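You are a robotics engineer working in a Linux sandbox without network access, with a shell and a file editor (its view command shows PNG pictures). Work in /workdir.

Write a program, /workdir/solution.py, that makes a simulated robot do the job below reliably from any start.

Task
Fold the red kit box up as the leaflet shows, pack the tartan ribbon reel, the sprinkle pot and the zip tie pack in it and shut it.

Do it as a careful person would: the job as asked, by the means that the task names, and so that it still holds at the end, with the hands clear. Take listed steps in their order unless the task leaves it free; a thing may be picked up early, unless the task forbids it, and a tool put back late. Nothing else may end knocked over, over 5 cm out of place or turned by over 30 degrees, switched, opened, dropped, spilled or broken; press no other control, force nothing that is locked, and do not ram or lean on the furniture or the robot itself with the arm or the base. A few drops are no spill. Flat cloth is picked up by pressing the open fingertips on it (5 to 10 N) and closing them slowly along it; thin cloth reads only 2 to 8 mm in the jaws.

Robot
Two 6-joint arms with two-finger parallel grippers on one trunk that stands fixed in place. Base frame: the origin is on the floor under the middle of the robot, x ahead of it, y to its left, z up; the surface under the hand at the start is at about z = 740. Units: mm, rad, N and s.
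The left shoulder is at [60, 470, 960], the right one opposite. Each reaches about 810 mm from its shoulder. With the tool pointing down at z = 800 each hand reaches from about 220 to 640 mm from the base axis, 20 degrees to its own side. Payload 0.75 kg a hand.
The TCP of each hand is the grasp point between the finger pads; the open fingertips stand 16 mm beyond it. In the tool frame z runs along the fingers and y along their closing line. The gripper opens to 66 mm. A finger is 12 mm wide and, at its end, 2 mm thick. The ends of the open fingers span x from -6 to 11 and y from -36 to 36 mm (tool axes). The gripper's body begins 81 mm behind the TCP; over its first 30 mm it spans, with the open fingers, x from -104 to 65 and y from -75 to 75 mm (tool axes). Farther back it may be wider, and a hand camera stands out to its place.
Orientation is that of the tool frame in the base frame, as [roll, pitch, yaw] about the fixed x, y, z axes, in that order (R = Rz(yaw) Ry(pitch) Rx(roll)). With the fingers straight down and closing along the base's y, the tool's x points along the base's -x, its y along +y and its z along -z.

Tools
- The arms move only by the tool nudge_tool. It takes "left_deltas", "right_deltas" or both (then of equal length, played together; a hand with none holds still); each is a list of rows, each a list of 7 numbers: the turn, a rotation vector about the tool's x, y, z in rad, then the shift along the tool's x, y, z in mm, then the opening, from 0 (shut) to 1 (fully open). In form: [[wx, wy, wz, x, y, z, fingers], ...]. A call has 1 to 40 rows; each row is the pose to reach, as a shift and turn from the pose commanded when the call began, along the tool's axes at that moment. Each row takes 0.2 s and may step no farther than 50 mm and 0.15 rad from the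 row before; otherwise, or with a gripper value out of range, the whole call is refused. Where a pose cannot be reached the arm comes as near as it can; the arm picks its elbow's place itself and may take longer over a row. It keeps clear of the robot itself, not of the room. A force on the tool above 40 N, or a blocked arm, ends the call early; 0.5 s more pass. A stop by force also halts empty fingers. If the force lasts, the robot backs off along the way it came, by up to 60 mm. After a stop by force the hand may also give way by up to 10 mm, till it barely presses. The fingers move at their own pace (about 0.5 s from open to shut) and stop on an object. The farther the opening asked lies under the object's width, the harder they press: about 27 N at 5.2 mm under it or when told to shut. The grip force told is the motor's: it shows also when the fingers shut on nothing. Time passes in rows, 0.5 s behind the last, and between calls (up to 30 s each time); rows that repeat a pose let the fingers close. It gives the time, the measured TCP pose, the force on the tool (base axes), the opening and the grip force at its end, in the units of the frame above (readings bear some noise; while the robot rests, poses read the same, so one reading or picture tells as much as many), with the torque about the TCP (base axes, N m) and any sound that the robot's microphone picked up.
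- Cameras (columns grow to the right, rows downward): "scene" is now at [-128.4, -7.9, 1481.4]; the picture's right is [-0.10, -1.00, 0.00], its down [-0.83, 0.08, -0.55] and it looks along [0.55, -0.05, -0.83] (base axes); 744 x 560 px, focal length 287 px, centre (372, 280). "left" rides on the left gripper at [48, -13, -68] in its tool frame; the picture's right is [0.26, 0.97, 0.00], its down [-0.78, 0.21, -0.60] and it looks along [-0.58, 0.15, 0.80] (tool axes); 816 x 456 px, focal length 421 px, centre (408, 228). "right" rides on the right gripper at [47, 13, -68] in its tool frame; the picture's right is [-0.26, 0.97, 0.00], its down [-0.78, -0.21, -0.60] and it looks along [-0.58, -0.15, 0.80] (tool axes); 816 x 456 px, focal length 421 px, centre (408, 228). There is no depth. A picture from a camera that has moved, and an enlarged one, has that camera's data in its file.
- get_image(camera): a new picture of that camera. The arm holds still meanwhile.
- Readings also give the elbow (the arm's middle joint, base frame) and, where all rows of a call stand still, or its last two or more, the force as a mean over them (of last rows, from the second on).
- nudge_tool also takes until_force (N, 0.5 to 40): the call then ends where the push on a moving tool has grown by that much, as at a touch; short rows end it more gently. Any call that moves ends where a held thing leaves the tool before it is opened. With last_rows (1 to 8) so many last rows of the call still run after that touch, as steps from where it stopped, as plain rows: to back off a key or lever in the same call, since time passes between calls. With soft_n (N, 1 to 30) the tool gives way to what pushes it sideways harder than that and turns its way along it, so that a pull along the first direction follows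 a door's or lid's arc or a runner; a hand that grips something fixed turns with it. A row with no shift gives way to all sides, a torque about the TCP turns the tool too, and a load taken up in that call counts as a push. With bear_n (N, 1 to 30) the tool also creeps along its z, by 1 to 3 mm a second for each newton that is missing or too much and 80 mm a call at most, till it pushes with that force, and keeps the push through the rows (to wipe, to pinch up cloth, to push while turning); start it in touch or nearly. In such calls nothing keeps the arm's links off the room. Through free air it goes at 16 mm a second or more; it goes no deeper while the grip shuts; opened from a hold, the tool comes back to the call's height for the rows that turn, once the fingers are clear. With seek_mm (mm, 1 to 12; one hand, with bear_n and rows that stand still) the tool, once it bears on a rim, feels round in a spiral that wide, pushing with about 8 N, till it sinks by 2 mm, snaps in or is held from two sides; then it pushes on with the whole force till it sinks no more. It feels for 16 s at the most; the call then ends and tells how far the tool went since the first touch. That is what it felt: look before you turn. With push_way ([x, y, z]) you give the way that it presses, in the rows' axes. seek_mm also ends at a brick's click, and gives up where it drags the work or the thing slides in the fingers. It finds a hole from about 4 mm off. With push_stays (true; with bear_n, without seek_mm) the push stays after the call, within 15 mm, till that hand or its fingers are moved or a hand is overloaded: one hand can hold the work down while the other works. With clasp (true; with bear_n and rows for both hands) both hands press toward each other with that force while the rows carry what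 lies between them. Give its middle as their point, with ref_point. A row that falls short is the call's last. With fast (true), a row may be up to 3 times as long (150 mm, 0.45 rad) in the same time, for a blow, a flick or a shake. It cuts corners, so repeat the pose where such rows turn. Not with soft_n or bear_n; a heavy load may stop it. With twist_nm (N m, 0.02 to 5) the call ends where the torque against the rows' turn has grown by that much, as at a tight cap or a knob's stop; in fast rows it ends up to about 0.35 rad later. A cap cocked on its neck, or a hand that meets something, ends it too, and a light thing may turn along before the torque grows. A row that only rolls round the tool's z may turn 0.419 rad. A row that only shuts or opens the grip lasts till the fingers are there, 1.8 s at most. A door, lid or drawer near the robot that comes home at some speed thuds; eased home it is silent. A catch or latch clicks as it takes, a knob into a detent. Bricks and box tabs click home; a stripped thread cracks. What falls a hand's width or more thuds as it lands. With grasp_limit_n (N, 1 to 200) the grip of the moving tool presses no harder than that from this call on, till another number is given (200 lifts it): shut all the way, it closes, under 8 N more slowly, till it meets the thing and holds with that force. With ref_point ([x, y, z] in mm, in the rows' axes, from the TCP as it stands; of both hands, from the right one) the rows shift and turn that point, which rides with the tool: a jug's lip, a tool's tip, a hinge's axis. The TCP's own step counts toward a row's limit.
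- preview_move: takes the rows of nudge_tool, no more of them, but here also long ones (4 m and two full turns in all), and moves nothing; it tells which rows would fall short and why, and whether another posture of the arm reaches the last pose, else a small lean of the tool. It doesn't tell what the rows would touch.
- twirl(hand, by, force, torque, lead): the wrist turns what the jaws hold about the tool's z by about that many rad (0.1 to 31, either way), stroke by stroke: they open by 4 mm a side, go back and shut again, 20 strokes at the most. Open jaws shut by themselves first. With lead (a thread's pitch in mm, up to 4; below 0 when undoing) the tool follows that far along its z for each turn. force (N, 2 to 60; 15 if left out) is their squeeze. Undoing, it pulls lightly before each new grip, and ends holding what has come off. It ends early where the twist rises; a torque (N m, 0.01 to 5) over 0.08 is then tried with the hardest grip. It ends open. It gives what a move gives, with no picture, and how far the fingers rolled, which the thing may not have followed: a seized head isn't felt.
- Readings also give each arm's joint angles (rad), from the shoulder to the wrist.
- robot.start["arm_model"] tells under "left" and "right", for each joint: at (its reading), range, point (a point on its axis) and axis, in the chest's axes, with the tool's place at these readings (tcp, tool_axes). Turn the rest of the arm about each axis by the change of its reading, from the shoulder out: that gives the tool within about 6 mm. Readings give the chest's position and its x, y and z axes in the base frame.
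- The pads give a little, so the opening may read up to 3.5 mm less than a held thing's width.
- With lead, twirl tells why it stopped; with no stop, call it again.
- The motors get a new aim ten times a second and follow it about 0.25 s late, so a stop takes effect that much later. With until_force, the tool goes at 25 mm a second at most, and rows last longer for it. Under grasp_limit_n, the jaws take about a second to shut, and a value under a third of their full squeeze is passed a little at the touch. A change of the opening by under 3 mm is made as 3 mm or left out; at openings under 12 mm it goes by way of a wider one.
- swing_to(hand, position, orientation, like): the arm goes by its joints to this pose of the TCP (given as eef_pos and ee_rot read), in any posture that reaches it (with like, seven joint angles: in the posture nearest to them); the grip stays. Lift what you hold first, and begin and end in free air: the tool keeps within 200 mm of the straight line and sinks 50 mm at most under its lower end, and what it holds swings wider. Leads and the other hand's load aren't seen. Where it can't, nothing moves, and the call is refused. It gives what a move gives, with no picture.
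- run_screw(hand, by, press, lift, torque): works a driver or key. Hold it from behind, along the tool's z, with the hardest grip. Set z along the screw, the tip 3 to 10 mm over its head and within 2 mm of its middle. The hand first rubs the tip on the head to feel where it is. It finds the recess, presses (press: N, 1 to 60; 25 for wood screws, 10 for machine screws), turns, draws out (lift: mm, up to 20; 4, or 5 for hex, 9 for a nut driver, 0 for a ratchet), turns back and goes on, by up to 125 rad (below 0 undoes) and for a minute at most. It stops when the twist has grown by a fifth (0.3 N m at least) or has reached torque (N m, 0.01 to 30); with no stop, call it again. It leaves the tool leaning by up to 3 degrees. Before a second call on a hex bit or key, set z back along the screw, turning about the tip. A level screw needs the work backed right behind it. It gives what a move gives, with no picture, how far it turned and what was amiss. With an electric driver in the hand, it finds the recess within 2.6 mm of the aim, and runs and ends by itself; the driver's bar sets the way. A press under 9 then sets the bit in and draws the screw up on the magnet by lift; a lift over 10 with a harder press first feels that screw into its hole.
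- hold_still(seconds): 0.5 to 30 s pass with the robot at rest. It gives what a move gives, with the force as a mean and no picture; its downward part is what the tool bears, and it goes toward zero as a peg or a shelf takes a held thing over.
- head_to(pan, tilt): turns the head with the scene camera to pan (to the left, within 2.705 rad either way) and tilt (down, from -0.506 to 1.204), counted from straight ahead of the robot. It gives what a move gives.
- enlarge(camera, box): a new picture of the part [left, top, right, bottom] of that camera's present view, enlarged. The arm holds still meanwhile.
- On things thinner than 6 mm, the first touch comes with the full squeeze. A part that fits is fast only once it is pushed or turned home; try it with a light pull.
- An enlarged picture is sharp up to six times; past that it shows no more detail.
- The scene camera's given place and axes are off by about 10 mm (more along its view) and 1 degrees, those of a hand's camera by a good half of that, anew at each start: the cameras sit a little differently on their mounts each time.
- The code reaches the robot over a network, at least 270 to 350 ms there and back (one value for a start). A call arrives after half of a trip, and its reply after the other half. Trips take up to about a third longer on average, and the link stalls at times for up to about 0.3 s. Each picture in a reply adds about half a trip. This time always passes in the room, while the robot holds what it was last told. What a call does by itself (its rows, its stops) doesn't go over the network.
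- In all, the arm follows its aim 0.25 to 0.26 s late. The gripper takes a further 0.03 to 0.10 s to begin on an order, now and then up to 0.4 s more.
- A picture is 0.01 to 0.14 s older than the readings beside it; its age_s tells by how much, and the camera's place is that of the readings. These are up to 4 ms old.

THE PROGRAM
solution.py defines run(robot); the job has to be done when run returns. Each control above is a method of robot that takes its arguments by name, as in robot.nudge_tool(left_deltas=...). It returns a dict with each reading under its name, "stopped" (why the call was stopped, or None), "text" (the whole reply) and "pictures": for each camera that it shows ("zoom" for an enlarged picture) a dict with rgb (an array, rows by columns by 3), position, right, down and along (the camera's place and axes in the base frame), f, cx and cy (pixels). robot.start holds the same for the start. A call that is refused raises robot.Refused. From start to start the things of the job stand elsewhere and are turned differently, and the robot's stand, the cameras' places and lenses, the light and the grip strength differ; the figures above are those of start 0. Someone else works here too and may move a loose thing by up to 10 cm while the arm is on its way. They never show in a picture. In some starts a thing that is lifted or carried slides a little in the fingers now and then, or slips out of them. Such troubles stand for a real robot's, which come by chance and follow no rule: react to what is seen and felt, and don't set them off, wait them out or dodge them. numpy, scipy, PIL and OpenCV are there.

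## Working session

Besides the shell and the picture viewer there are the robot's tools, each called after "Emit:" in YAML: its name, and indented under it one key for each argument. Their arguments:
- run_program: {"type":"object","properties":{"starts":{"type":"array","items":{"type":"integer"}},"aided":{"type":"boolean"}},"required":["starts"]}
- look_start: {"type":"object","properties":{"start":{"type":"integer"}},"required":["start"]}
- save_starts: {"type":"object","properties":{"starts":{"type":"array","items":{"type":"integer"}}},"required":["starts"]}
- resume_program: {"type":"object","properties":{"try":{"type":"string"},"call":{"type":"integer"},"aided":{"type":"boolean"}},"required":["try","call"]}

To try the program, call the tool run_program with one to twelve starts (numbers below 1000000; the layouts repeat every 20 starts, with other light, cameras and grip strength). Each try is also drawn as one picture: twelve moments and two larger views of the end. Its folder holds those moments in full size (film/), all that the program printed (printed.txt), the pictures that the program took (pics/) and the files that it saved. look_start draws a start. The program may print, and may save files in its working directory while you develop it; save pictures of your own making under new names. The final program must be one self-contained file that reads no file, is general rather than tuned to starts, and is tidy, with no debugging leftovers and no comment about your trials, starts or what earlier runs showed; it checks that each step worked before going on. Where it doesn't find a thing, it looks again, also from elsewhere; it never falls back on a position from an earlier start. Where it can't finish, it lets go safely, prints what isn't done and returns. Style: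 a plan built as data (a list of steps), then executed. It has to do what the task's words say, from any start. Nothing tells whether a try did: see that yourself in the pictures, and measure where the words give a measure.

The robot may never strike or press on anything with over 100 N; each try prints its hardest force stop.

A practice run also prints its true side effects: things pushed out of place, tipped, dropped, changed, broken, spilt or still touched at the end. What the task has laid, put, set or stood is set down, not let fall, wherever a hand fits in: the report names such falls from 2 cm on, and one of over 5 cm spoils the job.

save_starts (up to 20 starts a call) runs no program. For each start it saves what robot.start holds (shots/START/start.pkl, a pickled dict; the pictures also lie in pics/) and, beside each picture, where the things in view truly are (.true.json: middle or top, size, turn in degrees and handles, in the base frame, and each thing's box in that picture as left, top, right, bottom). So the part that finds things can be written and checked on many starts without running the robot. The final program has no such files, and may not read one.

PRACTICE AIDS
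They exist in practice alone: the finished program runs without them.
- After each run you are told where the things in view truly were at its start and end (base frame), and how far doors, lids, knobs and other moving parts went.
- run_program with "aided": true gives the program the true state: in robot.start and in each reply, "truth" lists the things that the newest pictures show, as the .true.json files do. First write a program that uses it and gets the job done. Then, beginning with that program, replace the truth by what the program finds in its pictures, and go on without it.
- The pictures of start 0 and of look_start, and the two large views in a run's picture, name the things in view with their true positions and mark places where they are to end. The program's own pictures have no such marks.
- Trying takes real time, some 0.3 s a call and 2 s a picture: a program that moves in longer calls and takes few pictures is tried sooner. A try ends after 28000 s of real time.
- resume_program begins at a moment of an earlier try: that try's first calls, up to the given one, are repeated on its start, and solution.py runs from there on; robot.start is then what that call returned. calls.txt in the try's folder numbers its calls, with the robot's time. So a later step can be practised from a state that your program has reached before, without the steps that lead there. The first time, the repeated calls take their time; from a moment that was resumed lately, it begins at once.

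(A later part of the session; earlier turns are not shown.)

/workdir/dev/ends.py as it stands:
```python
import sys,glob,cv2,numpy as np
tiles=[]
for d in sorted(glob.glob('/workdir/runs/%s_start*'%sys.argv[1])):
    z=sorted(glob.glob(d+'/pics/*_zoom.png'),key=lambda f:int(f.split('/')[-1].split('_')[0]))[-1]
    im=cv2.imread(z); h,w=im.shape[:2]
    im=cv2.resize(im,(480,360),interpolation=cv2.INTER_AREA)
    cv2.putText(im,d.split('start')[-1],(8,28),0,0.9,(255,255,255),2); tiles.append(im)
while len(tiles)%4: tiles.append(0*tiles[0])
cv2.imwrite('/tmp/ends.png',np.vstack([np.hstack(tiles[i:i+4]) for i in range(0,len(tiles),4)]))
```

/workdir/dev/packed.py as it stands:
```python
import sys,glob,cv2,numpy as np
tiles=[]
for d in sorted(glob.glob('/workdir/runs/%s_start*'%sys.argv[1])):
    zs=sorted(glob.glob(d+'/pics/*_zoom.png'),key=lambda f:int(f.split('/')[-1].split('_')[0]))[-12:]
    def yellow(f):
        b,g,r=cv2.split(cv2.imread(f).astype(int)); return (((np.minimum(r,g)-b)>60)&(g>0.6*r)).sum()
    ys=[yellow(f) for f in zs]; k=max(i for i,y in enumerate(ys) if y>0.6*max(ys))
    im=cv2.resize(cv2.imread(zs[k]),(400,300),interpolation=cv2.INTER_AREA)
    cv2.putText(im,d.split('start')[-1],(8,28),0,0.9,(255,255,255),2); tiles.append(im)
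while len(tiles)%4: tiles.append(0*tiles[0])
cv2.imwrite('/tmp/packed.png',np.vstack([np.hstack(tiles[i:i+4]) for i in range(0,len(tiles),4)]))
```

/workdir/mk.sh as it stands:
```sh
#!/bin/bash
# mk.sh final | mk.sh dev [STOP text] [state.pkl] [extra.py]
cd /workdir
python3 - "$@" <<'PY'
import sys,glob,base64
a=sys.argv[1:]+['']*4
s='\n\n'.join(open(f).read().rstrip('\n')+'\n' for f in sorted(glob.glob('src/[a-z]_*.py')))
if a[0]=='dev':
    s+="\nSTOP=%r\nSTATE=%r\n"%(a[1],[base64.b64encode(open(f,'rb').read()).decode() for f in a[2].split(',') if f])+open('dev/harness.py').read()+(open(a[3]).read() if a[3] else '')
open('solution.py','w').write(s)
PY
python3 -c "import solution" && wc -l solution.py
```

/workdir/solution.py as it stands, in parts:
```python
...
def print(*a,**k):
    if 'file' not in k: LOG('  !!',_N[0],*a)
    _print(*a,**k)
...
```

```bash
cd /workdir && rm -rf dev/keep/src_154 && cp -r src dev/keep/src_156 && ./mk.sh final && cp solution.py dev/keep/solution_156.py && awk 'length>100' solution.py | wc -l && python3 - <<'PY'
import ast,re,builtins
s=open('solution.py').read(); t=ast.parse(s); names=[]
for n in t.body:
    if isinstance(n,(ast.FunctionDef,ast.ClassDef)): names.append(n.name)
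    elif isinstance(n,ast.Assign):
        names+=[x.id for x in ast.walk(n) if isinstance(x,ast.Name) and isinstance(x.ctx,ast.Store)]
    elif isinstance(n,(ast.Import,ast.ImportFrom)): names+=[(a.asname or a.name).split('.')[0] for a in n.names]
print('unused',[n for n in sorted(set(names)) if len(re.findall(r'\b'+re.escape(n)+r'\b',s))<2])
import symtable
def walk(tb):
    for sy in tb.get_symbols():
        if sy.is_global() and sy.is_referenced() and sy.get_name() not in names and not hasattr(builtins,sy.get_name()): print('undefined',sy.get_name(),tb.get_name())
    for c in tb.get_children(): walk(c)
walk(symtable.symtable(s,'s','exec'))
PY
```

```text
2454 solution.py
0
unused ['run']
```

Emit:
run_program:
  starts: [199,173,174,175,176,177,178,180,181,188,191,192]

```text
start 199: the program ran to its end; ended at 1210 s after 435 calls; force stops 0; side effects: none; picture: runs/156_start199/film.png
truly, at the start (base frame, mm): red kit box middle [439.0, -287.0, 741.0], turned 179.0 degrees; tartan ribbon reel middle [375.0, 73.0, 756.0], turned -87.0 degrees; red kit box inside top [439.0, -289.0, 743.0], turned 179.0 degrees; sprinkle pot middle [460.0, 77.0, 757.0], turned -87.0 degrees; zip tie pack middle [544.0, 81.0, 754.0], turned -87.0 degrees; red kit box back wall middle [436.0, -414.0, 741.0], turned to -0.0 degrees (shut 90.0, open 0.0); red kit box left side middle [561.0, -290.0, 741.0], turned to 0.0 degrees (shut 90.0, open 0.0); red kit box right side middle [317.0, -284.0, 741.0], turned to 0.0 degrees (shut 90.0, open 0.0); red kit box left back ear middle [558.0, -417.0, 741.0], turned to 0.0 degrees (shut 90.0, open 0.0); red kit box right back ear middle [314.0, -411.0, 741.0], turned to 0.0 degrees (shut 90.0, open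 0.0); leaflet middle [708.0, -277.0, 873.0], turned -90.0 degrees; red kit box front wall middle [442.0, -160.0, 741.0], turned to -0.0 degrees (shut 90.0, open 0.0); red kit box lid middle [433.0, -536.0, 741.0], turned to 0.0 degrees (shut 90.0, open 0.0); red kit box wall top middle [443.0, -131.0, 741.0], turned to -0.0 degrees (shut 90.0, open 0.0); red kit box left front ear middle [564.0, -163.0, 741.0], turned to -0.0 degrees (shut 90.0, open 0.0); red kit box right front ear middle [320.0, -156.0, 741.0], turned to -0.0 degrees (shut 90.0, open 0.0)
truly, at the end (base frame, mm): zip tie pack middle [289.0, -151.0, 753.0], turned -86.0 degrees; towel middle [530.0, 284.0, 761.0], its own corners [[664.0, 298.0, 742.0], [591.0, 345.0, 741.0], [395.0, 219.0, 763.0], [520.0, 298.0, 783.0]], 21% lying open; red kit box back wall middle [334.0, -250.0, 767.0], turned to 87.6 degrees (shut 90.0, open 0.0); red t-shirt middle [575.0, -853.0, 772.0], its own corners (two of the hem, then the upper outer ends) [[570.0, -774.0, 741.0], [578.0, -846.0, 741.0], [476.0, -902.0, 741.0], [652.0, -798.0, 741.0]], the middle of its top edge [552.0, -937.0, 745.0], 21% lying open
truly, parts that move: red kit box back wall turns from 90 (shut) to 0 (open) degrees: -0 at the start, -0.2 to 90.5 on the way, 87.6 at the end; red kit box left side turns from 90 (shut) to 0 (open) degrees: 0 at the start, 0 to 162.5 on the way, 90.3 at the end; red kit box right side turns from 90 (shut) to 0 (open) degrees: 0 at the start, 0 to 160.6 on the way, 90.3 at the end; red kit box left back ear turns from 90 (shut) to 0 (open) degrees: 0 at the start, -78.8 to 157.2 on the way, 89.5 at the end; red kit box right back ear turns from 90 (shut) to 0 (open) degrees: 0 at the start, -73.1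 to 102.7 on the way, 89.5 at the end; red kit box front wall turns from 90 (shut) to 0 (open) degrees: -0 at the start, -0 to 89.7 on the way, 89.5 at the end; red kit box lid turns from 90 (shut) to 0 (open) degrees: 0 at the start, 0 to 94.4 on the way, 94.3 at the end; red kit box wall top turns from 90 (shut) to 0 (open) degrees: -0 at the start, -0.1 to 97.3 on the way, 93.3 at the end
Trying to shut the lid: the flap stays outside.

start 173: the program ran to its end; ended at 1154 s after 397 calls; force stops 0; side effects: none; picture: runs/156_start173/film.png
truly, at the start (base frame, mm): red kit box middle [331.0, -87.0, 741.0], turned 160.0 degrees; tartan ribbon reel middle [303.0, 220.0, 756.0], turned -89.0 degrees; red kit box inside top [330.0, -88.0, 743.0], turned 160.0 degrees; sprinkle pot middle [388.0, 221.0, 757.0], turned -89.0 degrees; zip tie pack middle [473.0, 223.0, 754.0], turned -89.0 degrees; towel middle [480.0, 433.0, 761.0], its own corners [[614.0, 447.0, 742.0], [541.0, 495.0, 741.0], [345.0, 369.0, 763.0], [471.0, 448.0, 783.0]], 21% lying open; trims tray middle [393.0, 222.0, 746.0], turned -89.0 degrees; red kit box right side middle [216.0, -45.0, 741.0], turned to 0.0 degrees (shut 90.0, open 0.0); red kit box back wall middle [288.0, -206.0, 741.0], turned to -0.0 degrees (shut 90.0, open 0.0); red kit box front wall middle [374.0, 33.0, 741.0], turned to -0.0 degrees (shut 90.0, open 0.0); red kit box right front ear middle [259.0, 75.0, 741.0], turned to 0.0 degrees (shut 90.0, open 0.0); red kit box wall top middle [384.0, 60.0, 741.0], turned to -0.0 degrees (shut 90.0, open 0.0); red kit box left side middle [446.0, -128.0, 741.0], turned to 0.0 degrees (shut 90.0, open 0.0); red kit box inner wall middle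 [393.0, 87.0, 741.0], turned to -0.0 degrees (shut 90.0, open 0.0); red kit box left back ear middle [403.0, -247.0, 741.0], turned to 0.0 degrees (shut 90.0, open 0.0); red kit box left front ear middle [489.0, -8.0, 741.0], turned to -0.0 degrees (shut 90.0, open 0.0)
truly, at the end (base frame, mm): red kit box middle [333.0, -69.0, 741.0], turned -176.0 degrees; tartan ribbon reel middle [368.0, -100.0, 755.0], turned -165.0 degrees; zip tie pack middle [292.0, -83.0, 753.0], turned -87.0 degrees; towel middle [480.0, 433.0, 761.0], its own corners [[614.0, 447.0, 742.0], [541.0, 495.0, 741.0], [345.0, 369.0, 763.0], [471.0, 448.0, 783.0]], 21% lying open; red t-shirt middle [524.0, -703.0, 772.0], its own corners (two of the hem, then the upper outer ends) [[520.0, -624.0, 741.0], [528.0, -696.0, 741.0], [426.0, -752.0, 741.0], [601.0, -648.0, 741.0]], the middle of its top edge [501.0, -787.0, 745.0], 21% lying open; trims tray middle [393.0, 222.0, 746.0], turned -89.0 degrees
truly, parts that move: red kit box right side turns from 90 (shut) to 0 (open) degrees: 0 at the start, 0 to 157.8 on the way, 90.1 at the end; red kit box back wall turns from 90 (shut) to 0 (open) degrees: -0 at the start, -0.1 to 90.5 on the way, 87.6 at the end; red kit box front wall turns from 90 (shut) to 0 (open) degrees: -0 at the start, -0 to 90.5 on the way, 89.4 at the end; red kit box right front ear turns from 90 (shut) to 0 (open) degrees: 0 at the start, -64 to 124.3 on the way, 89.6 at the end; red kit box wall top turns from 90 (shut) to 0 (open) degrees: -0 at the start, -0.1 to 97.7 on the way, 90 at the end; red kit box left side turns from 90 (shut) to 0 (open) degrees: 0 at the start, 0 to 162.3 on the way, 91 at the end; red kit box inner wall turns from 90 (shut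) to 0 (open) degrees: -0 at the start, -0 to 108.6 on the way, 89.2 at the end; red kit box left back ear turns from 90 (shut) to 0 (open) degrees: 0 at the start, -78.4 to 134.5 on the way, 89.5 at the end

start 174: the program ran to its end; ended at 1020 s after 345 calls; force stops 0; side effects: none; picture: runs/156_start174/film.png
truly, at the start (base frame, mm): red kit box middle [374.0, -83.0, 741.0], turned -180.0 degrees; tartan ribbon reel middle [309.0, 228.0, 756.0], turned -92.0 degrees; red kit box inside top [374.0, -85.0, 743.0], turned -180.0 degrees; sprinkle pot middle [394.0, 225.0, 757.0], turned -92.0 degrees; zip tie pack middle [479.0, 222.0, 754.0], turned -92.0 degrees; trims tray middle [399.0, 225.0, 746.0], turned -92.0 degrees; red kit box right side middle [252.0, -84.0, 741.0], turned to 0.0 degrees (shut 90.0, open 0.0); red kit box back wall middle [375.0, -211.0, 741.0], turned to -0.0 degrees (shut 90.0, open 0.0); red kit box front wall middle [373.0, 44.0, 741.0], turned to -0.0 degrees (shut 90.0, open 0.0); red kit box inner wall middle [373.0, 101.0, 741.0], turned to 0.0 degrees (shut 90.0, open 0.0); red kit box right back ear middle [253.0, -211.0, 741.0], turned to 0.0 degrees (shut 90.0, open 0.0); red kit box left side middle [496.0, -83.0, 741.0], turned to 0.0 degrees (shut 90.0, open 0.0); red kit box right front ear middle [251.0, 44.0, 741.0], turned to -0.0 degrees (shut 90.0, open 0.0); red kit box wall top middle [373.0, 73.0, 741.0], turned to -0.0 degrees (shut 90.0, open 0.0); red kit box left back ear middle [497.0, -209.0, 741.0], turned to 0.0 degrees (shut 90.0, open 0.0); red kit box left front ear middle [495.0, 45.0, 741.0], turned to -0.0 degrees (shut 90.0, open 0.0)
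truly, at the end (base frame, mm): red kit box middle [357.0, -87.0, 741.0], turned -178.0 degrees; tartan ribbon reel middle [390.0, -127.0, 755.0], turned -49.0 degrees; zip tie pack middle [315.0, -93.0, 753.0], turned -88.0 degrees; towel middle [480.0, 433.0, 761.0], its own corners [[614.0, 447.0, 742.0], [541.0, 495.0, 741.0], [345.0, 369.0, 763.0], [471.0, 448.0, 783.0]], 21% lying open; red t-shirt middle [524.0, -703.0, 772.0], its own corners (two of the hem, then the upper outer ends) [[520.0, -624.0, 741.0], [528.0, -696.0, 741.0], [426.0, -752.0, 741.0], [601.0, -648.0, 741.0]], the middle of its top edge [501.0, -787.0, 745.0], 21% lying open; trims tray middle [399.0, 225.0, 746.0], turned -92.0 degrees; red kit box back wall middle [360.0, -190.0, 767.0], turned to 87.7 degrees (shut 90.0, open 0.0); red kit box right back ear middle [292.0, -188.0, 767.0], turned to 89.5 degrees (shut 90.0, open 0.0)
truly, parts that move: red kit box right side turns from 90 (shut) to 0 (open) degrees: 0 at the start, 0 to 157.8 on the way, 90.5 at the end; red kit box back wall turns from 90 (shut) to 0 (open) degrees: -0 at the start, -0.1 to 90.5 on the way, 87.7 at the end; red kit box front wall turns from 90 (shut) to 0 (open) degrees: -0 at the start, -0 to 90 on the way, 89.4 at the end; red kit box inner wall turns from 90 (shut) to 0 (open) degrees: 0 at the start, 0 to 103.8 on the way, 89.8 at the end; red kit box right back ear turns from 90 (shut) to 0 (open) degrees: 0 at the start, -64.1 to 150.5 on the way, 89.5 at the end; red kit box left side turns from 90 (shut) to 0 (open) degrees: 0 at the start, 0 to 161.9 on the way, 91.1 at the end; red kit box right front ear turns from 90 (shut) to 0 (open) degrees: -0 at the start, -63.7 to 149 on the way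, 89.6 at the end; red kit box wall top turns from 90 (shut) to 0 (open) degrees: -0 at the start, -0.1 to 97.5 on the way, 89.4 at the end

start 175: the program ran to its end; ended at 1143 s after 390 calls; force stops 0; side effects: none; picture: runs/156_start175/film.png
truly, at the start (base frame, mm): red kit box middle [375.0, -118.0, 741.0], turned -165.0 degrees; tartan ribbon reel middle [300.0, 203.0, 756.0], turned -95.0 degrees; red kit box inside top [376.0, -119.0, 743.0], turned -165.0 degrees; sprinkle pot middle [385.0, 196.0, 757.0], turned -95.0 degrees; zip tie pack middle [470.0, 189.0, 754.0], turned -95.0 degrees; trims tray middle [390.0, 196.0, 746.0], turned -95.0 degrees; red kit box inner wall middle [328.0, 61.0, 741.0], turned to 0.0 degrees (shut 90.0, open 0.0); towel middle [430.0, 383.0, 761.0], its own corners [[564.0, 397.0, 742.0], [491.0, 445.0, 741.0], [295.0, 319.0, 763.0], [421.0, 398.0, 783.0]], 21% lying open; red kit box wall top middle [335.0, 33.0, 741.0], turned to -0.0 degrees (shut 90.0, open 0.0); red kit box left front ear middle [460.0, 37.0, 741.0], turned to -0.0 degrees (shut 90.0, open 0.0); red kit box front wall middle [342.0, 5.0, 741.0], turned to -0.0 degrees (shut 90.0, open 0.0); red kit box right front ear middle [224.0, -26.0, 741.0], turned to -0.0 degrees (shut 90.0, open 0.0); red kit box right side middle [257.0, -149.0, 741.0], turned to 0.0 degrees (shut 90.0, open 0.0); red kit box right back ear middle [290.0, -272.0, 741.0], turned to 0.0 degrees (shut 90.0, open 0.0); red kit box left side middle [493.0, -86.0, 741.0], turned to 0.0 degrees (shut 90.0, open 0.0); red kit box back wall middle [408.0, -241.0, 741.0], turned to -0.0 degrees (shut 90.0, open 0.0)
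truly, at the end (base frame, mm): red kit box middle [361.0, -88.0, 741.0], turned -177.0 degrees; tartan ribbon reel middle [394.0, -118.0, 755.0], turned -47.0 degrees; zip tie pack middle [320.0, -100.0, 753.0], turned -87.0 degrees; towel middle [430.0, 383.0, 761.0], its own corners [[564.0, 397.0, 742.0], [491.0, 445.0, 741.0], [295.0, 319.0, 763.0], [421.0, 398.0, 783.0]], 21% lying open; red t-shirt middle [474.0, -753.0, 772.0], its own corners (two of the hem, then the upper outer ends) [[470.0, -674.0, 741.0], [478.0, -746.0, 741.0], [376.0, -802.0, 741.0], [551.0, -698.0, 741.0]], the middle of its top edge [451.0, -837.0, 745.0], 21% lying open; trims tray middle [390.0, 196.0, 746.0], turned -95.0 degrees; red kit box back wall middle [366.0, -190.0, 767.0], turned to 87.7 degrees (shut 90.0, open 0.0); red kit box right back ear middle [298.0, -189.0, 767.0], turned to 89.5 degrees (shut 90.0, open 0.0)
truly, parts that move: red kit box inner wall turns from 90 (shut) to 0 (open) degrees: 0 at the start, -0.2 to 103.5 on the way, 89.4 at the end; red kit box wall top turns from 90 (shut) to 0 (open) degrees: -0 at the start, -0.1 to 98 on the way, 89.8 at the end; red kit box left front ear turns from 90 (shut) to 0 (open) degrees: -0 at the start, -77.8 to 99.1 on the way, 89.6 at the end; red kit box front wall turns from 90 (shut) to 0 (open) degrees: -0 at the start, -0 to 90.5 on the way, 89.4 at the end; red kit box right front ear turns from 90 (shut) to 0 (open) degrees: -0 at the start, -70.6 to 127.2 on the way, 89.6 at the end; red kit box right side turns from 90 (shut) to 0 (open) degrees: 0 at the start, 0 to 159.9 on the way, 90.1 at the end; red kit box right back ear turns from 90 (shut) to 0 (open) degrees: 0 at the start, -71 to 150.3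 on the way, 89.5 at the end; red kit box left side turns from 90 (shut) to 0 (open) degrees: 0 at the start, 0 to 162.1 on the way, 91.5 at the end

start 176: the program ran to its end; ended at 1042 s after 359 calls; force stops 0; side effects: none; picture: runs/156_start176/film.png
truly, at the start (base frame, mm): red kit box middle [358.0, -45.0, 741.0], turned 155.0 degrees; tartan ribbon reel middle [575.0, 269.0, 756.0], turned 82.0 degrees; red kit box inside top [357.0, -47.0, 743.0], turned 155.0 degrees; sprinkle pot middle [491.0, 280.0, 757.0], turned 82.0 degrees; zip tie pack middle [407.0, 292.0, 754.0], turned 82.0 degrees; trims tray middle [486.0, 281.0, 746.0], turned 82.0 degrees; towel middle [480.0, 483.0, 761.0], its own corners [[614.0, 498.0, 742.0], [541.0, 545.0, 741.0], [345.0, 419.0, 763.0], [470.0, 498.0, 783.0]], 21% lying open; red kit box right side middle [247.0, 6.0, 741.0], turned to 0.0 degrees (shut 90.0, open 0.0); red kit box inner wall middle [436.0, 122.0, 741.0], turned to 0.0 degrees (shut 90.0, open 0.0); red kit box right front ear middle [301.0, 122.0, 741.0], turned to -0.0 degrees (shut 90.0, open 0.0); red kit box back wall middle [304.0, -161.0, 741.0], turned to -0.0 degrees (shut 90.0, open 0.0); red kit box wall top middle [424.0, 96.0, 741.0], turned to -0.0 degrees (shut 90.0, open 0.0); red kit box front wall middle [411.0, 70.0, 741.0], turned to -0.0 degrees (shut 90.0, open 0.0); red kit box left side middle [468.0, -97.0, 741.0], turned to 0.0 degrees (shut 90.0, open 0.0); red kit box left back ear middle [415.0, -212.0, 741.0], turned to 0.0 degrees (shut 90.0, open 0.0); red kit box lid middle [252.0, -271.0, 741.0], turned to -0.0 degrees (shut 90.0, open 0.0)
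truly, at the end (base frame, mm): red kit box middle [362.0, -77.0, 741.0], turned -179.0 degrees; zip tie pack middle [322.0, -88.0, 753.0], turned 91.0 degrees; towel middle [480.0, 483.0, 761.0], its own corners [[614.0, 498.0, 742.0], [541.0, 545.0, 741.0], [345.0, 419.0, 763.0], [470.0, 498.0, 783.0]], 21% lying open; red t-shirt middle [525.0, -653.0, 772.0], its own corners (two of the hem, then the upper outer ends) [[520.0, -574.0, 741.0], [528.0, -646.0, 741.0], [426.0, -702.0, 741.0], [601.0, -598.0, 741.0]], the middle of its top edge [502.0, -737.0, 745.0], 21% lying open; trims tray middle [483.0, 282.0, 746.0], turned 82.0 degrees
truly, parts that move: red kit box right side turns from 90 (shut) to 0 (open) degrees: 0 at the start, 0 to 158.6 on the way, 90.3 at the end; red kit box inner wall turns from 90 (shut) to 0 (open) degrees: 0 at the start, 0 to 103.8 on the way, 89.6 at the end; red kit box right front ear turns from 90 (shut) to 0 (open) degrees: -0 at the start, -66.2 to 124.2 on the way, 89.6 at the end; red kit box back wall turns from 90 (shut) to 0 (open) degrees: -0 at the start, -0.1 to 90.5 on the way, 87.7 at the end; red kit box wall top turns from 90 (shut) to 0 (open) degrees: -0 at the start, -0.1 to 98 on the way, 89.6 at the end; red kit box front wall turns from 90 (shut) to 0 (open) degrees: -0 at the start, -0 to 89.8 on the way, 89.4 at the end; red kit box left side turns from 90 (shut) to 0 (open) degrees: 0 at the start, 0 to 162.3 on the way, 90.3 at the end; red kit box left back ear turns from 90 (shut) to 0 (open) degrees: 0 at the start, -78.1 to 135.6 on the way, 89.5 at the end

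start 177: the program ran to its end; ended at 1192 s after 408 calls; force stops 0; side effects: none; picture: runs/156_start177/film.png
truly, at the start (base frame, mm): red kit box middle [292.0, -130.0, 741.0], turned 151.0 degrees; tartan ribbon reel middle [514.0, 183.0, 756.0], turned 89.0 degrees; red kit box inside top [291.0, -131.0, 743.0], turned 151.0 degrees; sprinkle pot middle [429.0, 185.0, 757.0], turned 89.0 degrees; zip tie pack middle [344.0, 186.0, 754.0], turned 89.0 degrees; trims tray middle [424.0, 185.0, 746.0], turned 89.0 degrees; red kit box front wall middle [355.0, -19.0, 741.0], turned to -0.0 degrees (shut 90.0, open 0.0); red kit box wall top middle [369.0, 6.0, 741.0], turned to -0.0 degrees (shut 90.0, open 0.0); red kit box left side middle [399.0, -190.0, 741.0], turned to -0.0 degrees (shut 90.0, open 0.0); red kit box left front ear middle [461.0, -79.0, 741.0], turned to -0.0 degrees (shut 90.0, open 0.0); red kit box inner wall middle [383.0, 31.0, 741.0], turned to -0.0 degrees (shut 90.0, open 0.0); red kit box right side middle [186.0, -70.0, 741.0], turned to 0.0 degrees (shut 90.0, open 0.0); red kit box right front ear middle [248.0, 41.0, 741.0], turned to 0.0 degrees (shut 90.0, open 0.0); towel middle [430.0, 383.0, 761.0], its own corners [[564.0, 397.0, 742.0], [491.0, 445.0, 741.0], [295.0, 319.0, 763.0], [421.0, 398.0, 783.0]], 21% lying open; red kit box back wall middle [230.0, -241.0, 741.0], turned to -0.0 degrees (shut 90.0, open 0.0); red kit box left back ear middle [336.0, -300.0, 741.0], turned to 0.0 degrees (shut 90.0, open 0.0)
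truly, at the end (base frame, mm): red kit box middle [327.0, -73.0, 741.0], turned -178.0 degrees; zip tie pack middle [288.0, -75.0, 753.0], turned -87.0 degrees; towel middle [430.0, 383.0, 761.0], its own corners [[564.0, 397.0, 742.0], [491.0, 445.0, 741.0], [295.0, 319.0, 763.0], [421.0, 398.0, 783.0]], 21% lying open; red t-shirt middle [474.0, -753.0, 772.0], its own corners (two of the hem, then the upper outer ends) [[470.0, -674.0, 741.0], [478.0, -746.0, 741.0], [376.0, -802.0, 741.0], [551.0, -698.0, 741.0]], the middle of its top edge [451.0, -837.0, 745.0], 21% lying open; trims tray middle [424.0, 185.0, 746.0], turned 89.0 degrees
truly, parts that move: red kit box front wall turns from 90 (shut) to 0 (open) degrees: -0 at the start, -0.1 to 90.5 on the way, 89.4 at the end; red kit box wall top turns from 90 (shut) to 0 (open) degrees: -0 at the start, -0.1 to 97.4 on the way, 91.1 at the end; red kit box left side turns from 90 (shut) to 0 (open) degrees: -0 at the start, -0 to 162.4 on the way, 90.1 at the end; red kit box left front ear turns from 90 (shut) to 0 (open) degrees: -0 at the start, -78.6 to 104.1 on the way, 89.6 at the end; red kit box inner wall turns from 90 (shut) to 0 (open) degrees: -0 at the start, -0 to 103.7 on the way, 88 at the end; red kit box right side turns from 90 (shut) to 0 (open) degrees: 0 at the start, 0 to 155.8 on the way, 90 at the end; red kit box right front ear turns from 90 (shut) to 0 (open) degrees: 0 at the start, -57.6 to 128.6 on the way, 89.6 at the end; red kit box back wall turns from 90 (shut) to 0 (open) degrees: -0 at the start, -0.1 to 90.5 on the way, 87.8 at the end

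start 178: the program ran to its end; ended at 1072 s after 365 calls; force stops 0; side effects: none; picture: runs/156_start178/film.png
truly, at the start (base frame, mm): red kit box middle [416.0, -93.0, 741.0], turned 151.0 degrees; tartan ribbon reel middle [302.0, 284.0, 756.0], turned -82.0 degrees; red kit box inside top [415.0, -94.0, 743.0], turned 151.0 degrees; sprinkle pot middle [386.0, 296.0, 757.0], turned -82.0 degrees; zip tie pack middle [470.0, 309.0, 754.0], turned -82.0 degrees; towel middle [480.0, 483.0, 761.0], its own corners [[614.0, 497.0, 742.0], [541.0, 545.0, 741.0], [345.0, 419.0, 763.0], [471.0, 498.0, 783.0]], 21% lying open; red kit box right side middle [309.0, -33.0, 741.0], turned to 0.0 degrees (shut 90.0, open 0.0); trims tray middle [391.0, 297.0, 746.0], turned -82.0 degrees; red kit box right front ear middle [371.0, 78.0, 741.0], turned to -0.0 degrees (shut 90.0, open 0.0); red kit box right back ear middle [248.0, -144.0, 741.0], turned to 0.0 degrees (shut 90.0, open 0.0); red kit box front wall middle [478.0, 18.0, 741.0], turned to -0.0 degrees (shut 90.0, open 0.0); red kit box wall top middle [492.0, 44.0, 741.0], turned to -0.0 degrees (shut 90.0, open 0.0); red kit box inner wall middle [505.0, 69.0, 741.0], turned to 0.0 degrees (shut 90.0, open 0.0); red kit box back wall middle [354.0, -204.0, 741.0], turned to -0.0 degrees (shut 90.0, open 0.0); red kit box right lid wing middle [195.0, -259.0, 741.0], turned to 0.0 degrees (shut 90.0, open 0.0); red kit box left side middle [523.0, -152.0, 741.0], turned to 0.0 degrees (shut 90.0, open 0.0)
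truly, at the end (base frame, mm): red kit box middle [329.0, -71.0, 741.0], turned -179.0 degrees; tartan ribbon reel middle [358.0, -102.0, 755.0], turned -167.0 degrees; zip tie pack middle [287.0, -77.0, 753.0], turned -89.0 degrees; towel middle [480.0, 483.0, 761.0], its own corners [[614.0, 497.0, 742.0], [541.0, 545.0, 741.0], [345.0, 419.0, 763.0], [471.0, 498.0, 783.0]], 21% lying open; trims tray middle [391.0, 297.0, 746.0], turned -82.0 degrees; red t-shirt middle [524.0, -653.0, 772.0], its own corners (two of the hem, then the upper outer ends) [[520.0, -574.0, 741.0], [528.0, -646.0, 741.0], [426.0, -702.0, 741.0], [601.0, -598.0, 741.0]], the middle of its top edge [501.0, -737.0, 745.0], 21% lying open
truly, parts that move: red kit box right side turns from 90 (shut) to 0 (open) degrees: 0 at the start, 0 to 149.7 on the way, 89.9 at the end; red kit box right front ear turns from 90 (shut) to 0 (open) degrees: -0 at the start, -35.2 to 150.4 on the way, 89.6 at the end; red kit box right back ear turns from 90 (shut) to 0 (open) degrees: 0 at the start, -35.7 to 136.7 on the way, 89.5 at the end; red kit box front wall turns from 90 (shut) to 0 (open) degrees: -0 at the start, -0 to 90.2 on the way, 89.4 at the end; red kit box wall top turns from 90 (shut) to 0 (open) degrees: -0 at the start, -0.1 to 98 on the way, 89.9 at the end; red kit box inner wall turns from 90 (shut) to 0 (open) degrees: 0 at the start, -0.2 to 100.5 on the way, 89.3 at the end; red kit box back wall turns from 90 (shut) to 0 (open) degrees: -0 at the start, -0.1 to 90.5 on the way, 87.7 at the end; red kit box right lid wing turns from 90 (shut) to 0 (open) degrees: 0 at the start, 0 to 154.9 on the way, 92.7 at the end

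start 180: the program ran to its end; ended at 1102 s after 378 calls; force stops 0; side effects: none; picture: runs/156_start180/film.png
truly, at the start (base frame, mm): red kit box middle [321.0, -69.0, 741.0], turned 160.0 degrees; tartan ribbon reel middle [605.0, 260.0, 756.0], turned 91.0 degrees; red kit box inside top [321.0, -71.0, 743.0], turned 160.0 degrees; sprinkle pot middle [520.0, 258.0, 757.0], turned 91.0 degrees; zip tie pack middle [435.0, 256.0, 754.0], turned 91.0 degrees; red kit box left side middle [436.0, -110.0, 741.0], turned to 0.0 degrees (shut 90.0, open 0.0); red kit box front wall middle [364.0, 51.0, 741.0], turned to -0.0 degrees (shut 90.0, open 0.0); red kit box wall top middle [374.0, 78.0, 741.0], turned to -0.0 degrees (shut 90.0, open 0.0); red kit box left front ear middle [479.0, 10.0, 741.0], turned to -0.0 degrees (shut 90.0, open 0.0); red kit box right side middle [206.0, -28.0, 741.0], turned to 0.0 degrees (shut 90.0, open 0.0); towel middle [430.0, 433.0, 761.0], its own corners [[564.0, 447.0, 742.0], [491.0, 495.0, 741.0], [295.0, 369.0, 763.0], [421.0, 448.0, 783.0]], 21% lying open; red kit box back wall middle [279.0, -189.0, 741.0], turned to -0.0 degrees (shut 90.0, open 0.0); red kit box inner wall middle [383.0, 105.0, 741.0], turned to 0.0 degrees (shut 90.0, open 0.0); trims tray middle [515.0, 258.0, 746.0], turned 91.0 degrees; red kit box right front ear middle [249.0, 92.0, 741.0], turned to -0.0 degrees (shut 90.0, open 0.0); red kit box left back ear middle [394.0, -229.0, 741.0], turned to 0.0 degrees (shut 90.0, open 0.0)
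truly, at the end (base frame, mm): red kit box middle [343.0, -70.0, 741.0], turned -177.0 degrees; tartan ribbon reel middle [373.0, -108.0, 755.0], turned 47.0 degrees; zip tie pack middle [300.0, -77.0, 753.0], turned 93.0 degrees; towel middle [430.0, 433.0, 761.0], its own corners [[564.0, 447.0, 742.0], [491.0, 495.0, 741.0], [295.0, 369.0, 763.0], [421.0, 448.0, 783.0]], 21% lying open; red t-shirt middle [474.0, -703.0, 772.0], its own corners (two of the hem, then the upper outer ends) [[470.0, -624.0, 741.0], [478.0, -696.0, 741.0], [376.0, -752.0, 741.0], [551.0, -648.0, 741.0]], the middle of its top edge [451.0, -787.0, 745.0], 21% lying open; trims tray middle [515.0, 258.0, 746.0], turned 91.0 degrees
truly, parts that move: red kit box left side turns from 90 (shut) to 0 (open) degrees: 0 at the start, 0 to 162.3 on the way, 91.5 at the end; red kit box front wall turns from 90 (shut) to 0 (open) degrees: -0 at the start, -0 to 90 on the way, 89.4 at the end; red kit box wall top turns from 90 (shut) to 0 (open) degrees: -0 at the start, -0.1 to 97.7 on the way, 89.8 at the end; red kit box left front ear turns from 90 (shut) to 0 (open) degrees: -0 at the start, -78.3 to 104.6 on the way, 89.6 at the end; red kit box right side turns from 90 (shut) to 0 (open) degrees: 0 at the start, 0 to 158.9 on the way, 90.3 at the end; red kit box back wall turns from 90 (shut) to 0 (open) degrees: -0 at the start, -0.1 to 90.6 on the way, 87.7 at the end; red kit box inner wall turns from 90 (shut) to 0 (open) degrees: 0 at the start, 0 to 104.1 on the way, 89.4 at the end; red kit box right front ear turns from 90 (shut) to 0 (open) degrees: -0 at the start, -67.2 to 122 on the way, 89.6 at the end

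start 181: the program ran to its end; ended at 1233 s after 432 calls; force stops 0; side effects: none; picture: runs/156_start181/film.png
truly, at the start (base frame, mm): red kit box middle [410.0, -230.0, 741.0], turned 165.0 degrees; tartan ribbon reel middle [326.0, 133.0, 756.0], turned -88.0 degrees; red kit box inside top [410.0, -232.0, 743.0], turned 165.0 degrees; sprinkle pot middle [411.0, 136.0, 757.0], turned -88.0 degrees; zip tie pack middle [496.0, 139.0, 754.0], turned -88.0 degrees; red kit box right side middle [292.0, -199.0, 741.0], turned to 0.0 degrees (shut 90.0, open 0.0); red kit box back wall middle [378.0, -353.0, 741.0], turned to -0.0 degrees (shut 90.0, open 0.0); red kit box right back ear middle [260.0, -322.0, 741.0], turned to 0.0 degrees (shut 90.0, open 0.0); red kit box left side middle [528.0, -261.0, 741.0], turned to 0.0 degrees (shut 90.0, open 0.0); red kit box front wall middle [442.0, -107.0, 741.0], turned to -0.0 degrees (shut 90.0, open 0.0); red kit box left back ear middle [496.0, -383.0, 741.0], turned to 0.0 degrees (shut 90.0, open 0.0); red kit box right front ear middle [324.0, -76.0, 741.0], turned to -0.0 degrees (shut 90.0, open 0.0); red kit box wall top middle [449.0, -79.0, 741.0], turned to -0.0 degrees (shut 90.0, open 0.0); red kit box lid middle [347.0, -471.0, 741.0], turned to 0.0 degrees (shut 90.0, open 0.0); red kit box inner wall middle [456.0, -51.0, 741.0], turned to 0.0 degrees (shut 90.0, open 0.0); red kit box left front ear middle [560.0, -137.0, 741.0], turned to -0.0 degrees (shut 90.0, open 0.0)
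truly, at the end (base frame, mm): red kit box middle [336.0, -69.0, 741.0], turned -177.0 degrees; tartan ribbon reel middle [368.0, -94.0, 755.0], turned -158.0 degrees; zip tie pack middle [294.0, -76.0, 753.0], turned -87.0 degrees; towel middle [480.0, 333.0, 761.0], its own corners [[614.0, 347.0, 742.0], [541.0, 395.0, 741.0], [345.0, 269.0, 763.0], [471.0, 348.0, 783.0]], 21% lying open; red t-shirt middle [524.0, -803.0, 772.0], its own corners (two of the hem, then the upper outer ends) [[520.0, -724.0, 741.0], [528.0, -796.0, 741.0], [426.0, -852.0, 741.0], [601.0, -748.0, 741.0]], the middle of its top edge [501.0, -887.0, 745.0], 21% lying open; trims tray middle [416.0, 136.0, 746.0], turned -88.0 degrees
truly, parts that move: red kit box right side turns from 90 (shut) to 0 (open) degrees: 0 at the start, 0 to 157.7 on the way, 90.2 at the end; red kit box back wall turns from 90 (shut) to 0 (open) degrees: -0 at the start, -0.3 to 90.6 on the way, 87.7 at the end; red kit box right back ear turns from 90 (shut) to 0 (open) degrees: 0 at the start, -64.3 to 123.5 on the way, 89.5 at the end; red kit box left side turns from 90 (shut) to 0 (open) degrees: 0 at the start, 0 to 162.4 on the way, 91.5 at the end; red kit box front wall turns from 90 (shut) to 0 (open) degrees: -0 at the start, -0 to 90 on the way, 89.4 at the end; red kit box left back ear turns from 90 (shut) to 0 (open) degrees: 0 at the start, -78.8 to 160.7 on the way, 89.9 at the end; red kit box right front ear turns from 90 (shut) to 0 (open) degrees: -0 at the start, -63.9 to 118.4 on the way, 89.6 at the end; red kit box wall top turns from 90 (shut) to 0 (open) degrees: -0 at the start, -0.1 to 97.7 on the way, 88.8 at the end

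start 188: the program ran to its end; ended at 954 s after 345 calls; force stops 0; side effects: none; picture: runs/156_start188/film.png
truly, at the start (base frame, mm): red kit box middle [327.0, -245.0, 741.0], turned -177.0 degrees; tartan ribbon reel middle [508.0, 108.0, 756.0], turned 100.0 degrees; red kit box inside top [328.0, -247.0, 743.0], turned -177.0 degrees; sprinkle pot middle [424.0, 93.0, 757.0], turned 100.0 degrees; zip tie pack middle [340.0, 78.0, 754.0], turned 100.0 degrees; trims tray middle [419.0, 92.0, 746.0], turned 100.0 degrees; red kit box inner wall middle [317.0, -61.0, 741.0], turned to 0.0 degrees (shut 90.0, open 0.0); red kit box wall top middle [319.0, -89.0, 741.0], turned to -0.0 degrees (shut 90.0, open 0.0); towel middle [430.0, 283.0, 761.0], its own corners [[564.0, 297.0, 742.0], [491.0, 345.0, 741.0], [295.0, 219.0, 763.0], [421.0, 298.0, 783.0]], 21% lying open; red kit box front wall middle [321.0, -118.0, 741.0], turned to -0.0 degrees (shut 90.0, open 0.0); red kit box left side middle [449.0, -238.0, 741.0], turned to 0.0 degrees (shut 90.0, open 0.0); red kit box back wall middle [334.0, -372.0, 741.0], turned to -0.0 degrees (shut 90.0, open 0.0); red kit box left front ear middle [442.0, -111.0, 741.0], turned to -0.0 degrees (shut 90.0, open 0.0); red kit box left back ear middle [456.0, -365.0, 741.0], turned to 0.0 degrees (shut 90.0, open 0.0); leaflet middle [652.0, -277.0, 873.0], turned -84.0 degrees; red kit box right side middle [205.0, -252.0, 741.0], turned to 0.0 degrees (shut 90.0, open 0.0)
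truly, at the end (base frame, mm): red kit box middle [323.0, -199.0, 742.0], turned -179.0 degrees; tartan ribbon reel middle [508.0, 108.0, 756.0], turned 100.0 degrees; red kit box inside top [323.0, -200.0, 743.0], turned -179.0 degrees; sprinkle pot middle [424.0, 93.0, 757.0], turned 100.0 degrees; zip tie pack middle [340.0, 78.0, 754.0], turned 100.0 degrees; red kit box lid flap middle [327.0, -565.0, 742.0], turned to 0.0 degrees (shut 90.0, open 0.0); red kit box lid middle [326.0, -448.0, 741.0], turned to 0.0 degrees (shut 90.0, open 0.0); red kit box left lid wing middle [438.0, -450.0, 742.0], turned to 0.1 degrees (shut 90.0, open 0.0); red kit box right lid wing middle [214.0, -453.0, 742.0], turned to 0.0 degrees (shut 90.0, open 0.0); towel middle [430.0, 283.0, 761.0], its own corners [[564.0, 297.0, 742.0], [491.0, 345.0, 741.0], [295.0, 219.0, 763.0], [421.0, 298.0, 783.0]], 21% lying open; red kit box back wall middle [325.0, -326.0, 741.0], turned to -0.0 degrees (shut 90.0, open 0.0); red kit box left back ear middle [392.0, -294.0, 766.0], turned to 94.2 degrees (shut 90.0, open 0.0); red kit box right back ear middle [254.0, -298.0, 769.0], turned to 89.8 degrees (shut 90.0, open 0.0); red t-shirt middle [474.0, -853.0, 772.0], its own corners (two of the hem, then the upper outer ends) [[470.0, -774.0, 741.0], [478.0, -846.0, 741.0], [376.0, -902.0, 741.0], [551.0, -798.0, 741.0]], the middle of its top edge [451.0, -937.0, 745.0], 21% lying open; red kit box left side middle [419.0, -197.0, 767.0], turned to 91.8 degrees (shut 90.0, open 0.0); red kit box right side middle [225.0, -200.0, 767.0], turned to 85.4 degrees (shut 90.0, open 0.0)
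truly, parts that move: red kit box inner wall turns from 90 (shut) to 0 (open) degrees: 0 at the start, 0 to 17.7 on the way, 4.2 at the end; red kit box wall top turns from 90 (shut) to 0 (open) degrees: -0 at the start, -0.1 to 39.7 on the way, 15.1 at the end; red kit box front wall turns from 90 (shut) to 0 (open) degrees: -0 at the start, -0 to 12.3 on the way, 0.8 at the end; red kit box left side turns from 90 (shut) to 0 (open) degrees: 0 at the start, 0 to 162.6 on the way, 91.8 at the end; red kit box back wall turns from 90 (shut) to 0 (open) degrees: -0 at the start, -0.1 to -0 on the way, -0 at the end; red kit box left front ear turns from 90 (shut) to 0 (open) degrees: -0 at the start, -78.8 to 156.3 on the way, 89.9 at the end; red kit box left back ear turns from 90 (shut) to 0 (open) degrees: 0 at the start, -78.8 to 161.5 on the way, 94.2 at the end; red kit box right side turns from 90 (shut) to 0 (open) degrees: 0 at the start, 0 to 152.4 on the way, 85.4 at the end
Trying to fold the left front ear: the hands find no postures for it.
Not done: raise the front wall; tuck the inner wall in; lift the lid off the table; raise the back wall; fold the right wing; fold the left wing; fold the flap; pack the tartan ribbon reel; pack the sprinkle pot; pack the zip tie pack; shut the lid.

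start 191: the program ran to its end; ended at 1140 s after 392 calls; force stops 0; side effects: none; picture: runs/156_start191/film.png
truly, at the start (base frame, mm): red kit box middle [304.0, -124.0, 741.0], turned 161.0 degrees; tartan ribbon reel middle [292.0, 197.0, 756.0], turned -96.0 degrees; red kit box inside top [304.0, -126.0, 743.0], turned 161.0 degrees; sprinkle pot middle [376.0, 188.0, 757.0], turned -96.0 degrees; zip tie pack middle [461.0, 179.0, 754.0], turned -96.0 degrees; towel middle [430.0, 383.0, 761.0], its own corners [[564.0, 397.0, 742.0], [491.0, 445.0, 741.0], [295.0, 319.0, 763.0], [421.0, 398.0, 783.0]], 21% lying open; trims tray middle [381.0, 188.0, 746.0], turned -96.0 degrees; red kit box front wall middle [347.0, -4.0, 741.0], turned to -0.0 degrees (shut 90.0, open 0.0); red kit box left side middle [420.0, -165.0, 741.0], turned to 0.0 degrees (shut 90.0, open 0.0); red kit box wall top middle [356.0, 23.0, 741.0], turned to -0.0 degrees (shut 90.0, open 0.0); red kit box left front ear middle [462.0, -44.0, 741.0], turned to -0.0 degrees (shut 90.0, open 0.0); red kit box inner wall middle [366.0, 50.0, 741.0], turned to 0.0 degrees (shut 90.0, open 0.0); red kit box right side middle [189.0, -83.0, 741.0], turned to 0.0 degrees (shut 90.0, open 0.0); red kit box back wall middle [262.0, -244.0, 741.0], turned to -0.0 degrees (shut 90.0, open 0.0); red kit box right front ear middle [232.0, 37.0, 741.0], turned to -0.0 degrees (shut 90.0, open 0.0); red kit box left back ear middle [377.0, -284.0, 741.0], turned to 0.0 degrees (shut 90.0, open 0.0)
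truly, at the end (base frame, mm): red kit box middle [359.0, -90.0, 741.0], turned -179.0 degrees; tartan ribbon reel middle [390.0, -122.0, 755.0], turned -46.0 degrees; zip tie pack middle [316.0, -95.0, 753.0], turned -88.0 degrees; towel middle [430.0, 383.0, 761.0], its own corners [[564.0, 397.0, 742.0], [491.0, 445.0, 741.0], [295.0, 319.0, 763.0], [421.0, 398.0, 783.0]], 21% lying open; red t-shirt middle [474.0, -753.0, 772.0], its own corners (two of the hem, then the upper outer ends) [[470.0, -674.0, 741.0], [478.0, -746.0, 741.0], [376.0, -802.0, 741.0], [551.0, -698.0, 741.0]], the middle of its top edge [451.0, -837.0, 745.0], 21% lying open; trims tray middle [381.0, 188.0, 746.0], turned -96.0 degrees; red kit box back wall middle [361.0, -192.0, 767.0], turned to 87.7 degrees (shut 90.0, open 0.0); red kit box right back ear middle [293.0, -190.0, 767.0], turned to 89.5 degrees (shut 90.0, open 0.0)
truly, parts that move: red kit box front wall turns from 90 (shut) to 0 (open) degrees: -0 at the start, -0 to 89.9 on the way, 89.4 at the end; red kit box left side turns from 90 (shut) to 0 (open) degrees: 0 at the start, 0 to 162.6 on the way, 90 at the end; red kit box wall top turns from 90 (shut) to 0 (open) degrees: -0 at the start, -0.1 to 96.9 on the way, 87.9 at the end; red kit box left front ear turns from 90 (shut) to 0 (open) degrees: -0 at the start, -78.8 to 97 on the way, 89.6 at the end; red kit box inner wall turns from 90 (shut) to 0 (open) degrees: 0 at the start, -0.8 to 109.2 on the way, 91.3 at the end; red kit box right side turns from 90 (shut) to 0 (open) degrees: 0 at the start, 0 to 159.4 on the way, 90 at the end; red kit box back wall turns from 90 (shut) to 0 (open) degrees: -0 at the start, -0.3 to 90.5 on the way, 87.7 at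 the end; red kit box right front ear turns from 90 (shut) to 0 (open) degrees: -0 at the start, -69.3 to 128.4 on the way, 89.6 at the end

start 192: the program ran to its end; ended at 1142 s after 403 calls; force stops 0; side effects: none; picture: runs/156_start192/film.png
truly, at the start (base frame, mm): red kit box middle [331.0, -275.0, 741.0], turned 170.0 degrees; tartan ribbon reel middle [373.0, 95.0, 756.0], turned -92.0 degrees; red kit box inside top [331.0, -276.0, 743.0], turned 170.0 degrees; sprinkle pot middle [458.0, 92.0, 757.0], turned -92.0 degrees; zip tie pack middle [543.0, 90.0, 754.0], turned -92.0 degrees; red kit box left side middle [451.0, -295.0, 741.0], turned to 0.0 degrees (shut 90.0, open 0.0); red kit box back wall middle [310.0, -400.0, 741.0], turned to -0.0 degrees (shut 90.0, open 0.0); red kit box front wall middle [352.0, -149.0, 741.0], turned to -0.0 degrees (shut 90.0, open 0.0); red kit box right side middle [210.0, -254.0, 741.0], turned to -0.0 degrees (shut 90.0, open 0.0); red kit box left back ear middle [430.0, -420.0, 741.0], turned to 0.0 degrees (shut 90.0, open 0.0); red kit box left front ear middle [472.0, -169.0, 741.0], turned to -0.0 degrees (shut 90.0, open 0.0); red kit box wall top middle [357.0, -121.0, 741.0], turned to -0.0 degrees (shut 90.0, open 0.0); red kit box inner wall middle [362.0, -93.0, 741.0], turned to 0.0 degrees (shut 90.0, open 0.0); red kit box right front ear middle [232.0, -128.0, 741.0], turned to -0.0 degrees (shut 90.0, open 0.0); trims tray middle [463.0, 92.0, 746.0], turned -92.0 degrees; red kit box lid middle [289.0, -520.0, 741.0], turned to 0.0 degrees (shut 90.0, open 0.0)
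truly, at the end (base frame, mm): zip tie pack middle [298.0, -110.0, 753.0], turned -88.0 degrees; towel middle [480.0, 283.0, 761.0], its own corners [[614.0, 298.0, 742.0], [541.0, 345.0, 741.0], [345.0, 219.0, 763.0], [470.0, 298.0, 783.0]], 21% lying open; red t-shirt middle [525.0, -853.0, 772.0], its own corners (two of the hem, then the upper outer ends) [[520.0, -774.0, 741.0], [528.0, -846.0, 741.0], [426.0, -902.0, 741.0], [602.0, -798.0, 741.0]], the middle of its top edge [502.0, -937.0, 745.0], 21% lying open; red kit box back wall middle [346.0, -209.0, 767.0], turned to 87.6 degrees (shut 90.0, open 0.0); red kit box left back ear middle [413.0, -201.0, 767.0], turned to 89.5 degrees (shut 90.0, open 0.0)
truly, parts that move: red kit box left side turns from 90 (shut) to 0 (open) degrees: 0 at the start, 0 to 162.6 on the way, 90.2 at the end; red kit box back wall turns from 90 (shut) to 0 (open) degrees: -0 at the start, -0.1 to 90.5 on the way, 87.6 at the end; red kit box front wall turns from 90 (shut) to 0 (open) degrees: -0 at the start, -0 to 90.4 on the way, 89.4 at the end; red kit box right side turns from 90 (shut) to 0 (open) degrees: -0 at the start, -0 to 152.3 on the way, 90.1 at the end; red kit box left back ear turns from 90 (shut) to 0 (open) degrees: 0 at the start, -78.8 to 155.1 on the way, 89.5 at the end; red kit box left front ear turns from 90 (shut) to 0 (open) degrees: -0 at the start, -78.8 to 140.3 on the way, 89.6 at the end; red kit box wall top turns from 90 (shut) to 0 (open) degrees: -0 at the start, -0.1 to 97.2 on the way, 89.9 at the end; red kit box inner wall turns from 90 (shut) to 0 (open) degrees: 0 at the start, 0 to 103.5 on the way, 89.3 at the end
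```

```bash
cd /workdir
python3 dev/ends.py 156 && python3 dev/packed.py 156; sed -n '225,345p' runs/156_start188/calls.txt | awk '{printf "%s:%s ",$1,substr($4,1,1)}'; ls runs/156_start188/pics | grep png | tail -50 | tr '\n' ' '
```

```text
225:e 226:n 227:n 228:n 229:n 230:e 231:n 232:n 233:n 234:e 235:n 236:n 237:e 238:n 239:n 240:e 241:n 242:n 243:n 244:e 245:n 246:n 247:n 248:e 249:n 250:n 251:n 252:e 253:n 254:n 255:n 256:e 257:n 258:n 259:n 260:e 261:n 262:n 263:n 264:e 265:n 266:n 267:n 268:n 269:e 270:n 271:n 272:n 273:n 274:e 275:n 276:n 277:n 278:n 279:e 280:n 281:n 282:n 283:n 284:e 285:n 286:n 287:n 288:e 289:n 290:n 291:n 292:e 293:n 294:n 295:n 296:n 297:e 298:n 299:n 300:n 301:e 302:n 303:n 304:n 305:e 306:n 307:n 308:n 309:e 310:n 311:e 312:n 313:n 314:e 315:n 316:n 317:e 318:n 319:n 320:n 321:n 322:e 323:n 324:n 325:n 326:e 327:n 328:n 329:n 330:e 331:n 332:n 333:n 334:n 335:e 336:n 337:n 338:n 339:e 340:n 341:n 342:n 343:s 344:n 345:s 189_zoom.png 191_zoom.png 194_zoom.png 197_zoom.png 203_zoom.png 208_zoom.png 212_zoom.png 214_zoom.png 216_zoom.png 220_zoom.png 223_zoom.png 228_zoom.png 232_zoom.png 237_zoom.png 239_zoom.png 241_zoom.png 246_zoom.png 250_zoom.png 256_zoom.png 259_zoom.png 262_zoom.png 266_zoom.png 272_zoom.png 276_zoom.png 279_zoom.png 282_zoom.png 287_zoom.png 291_zoom.png 296_zoom.png 300_zoom.png 304_zoom.png 309_zoom.png 314_zoom.png 319_zoom.png 325_zoom.png 330_zoom.png 334_zoom.png 339_zoom.png 344_zoom.png 349_zoom.png 353_zoom.png 357_zoom.png 359_zoom.png 362_zoom.png 365_zoom.png 371_zoom.png 375_zoom.png 379_zoom.png 384_zoom.png 389_zoom.png 
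```

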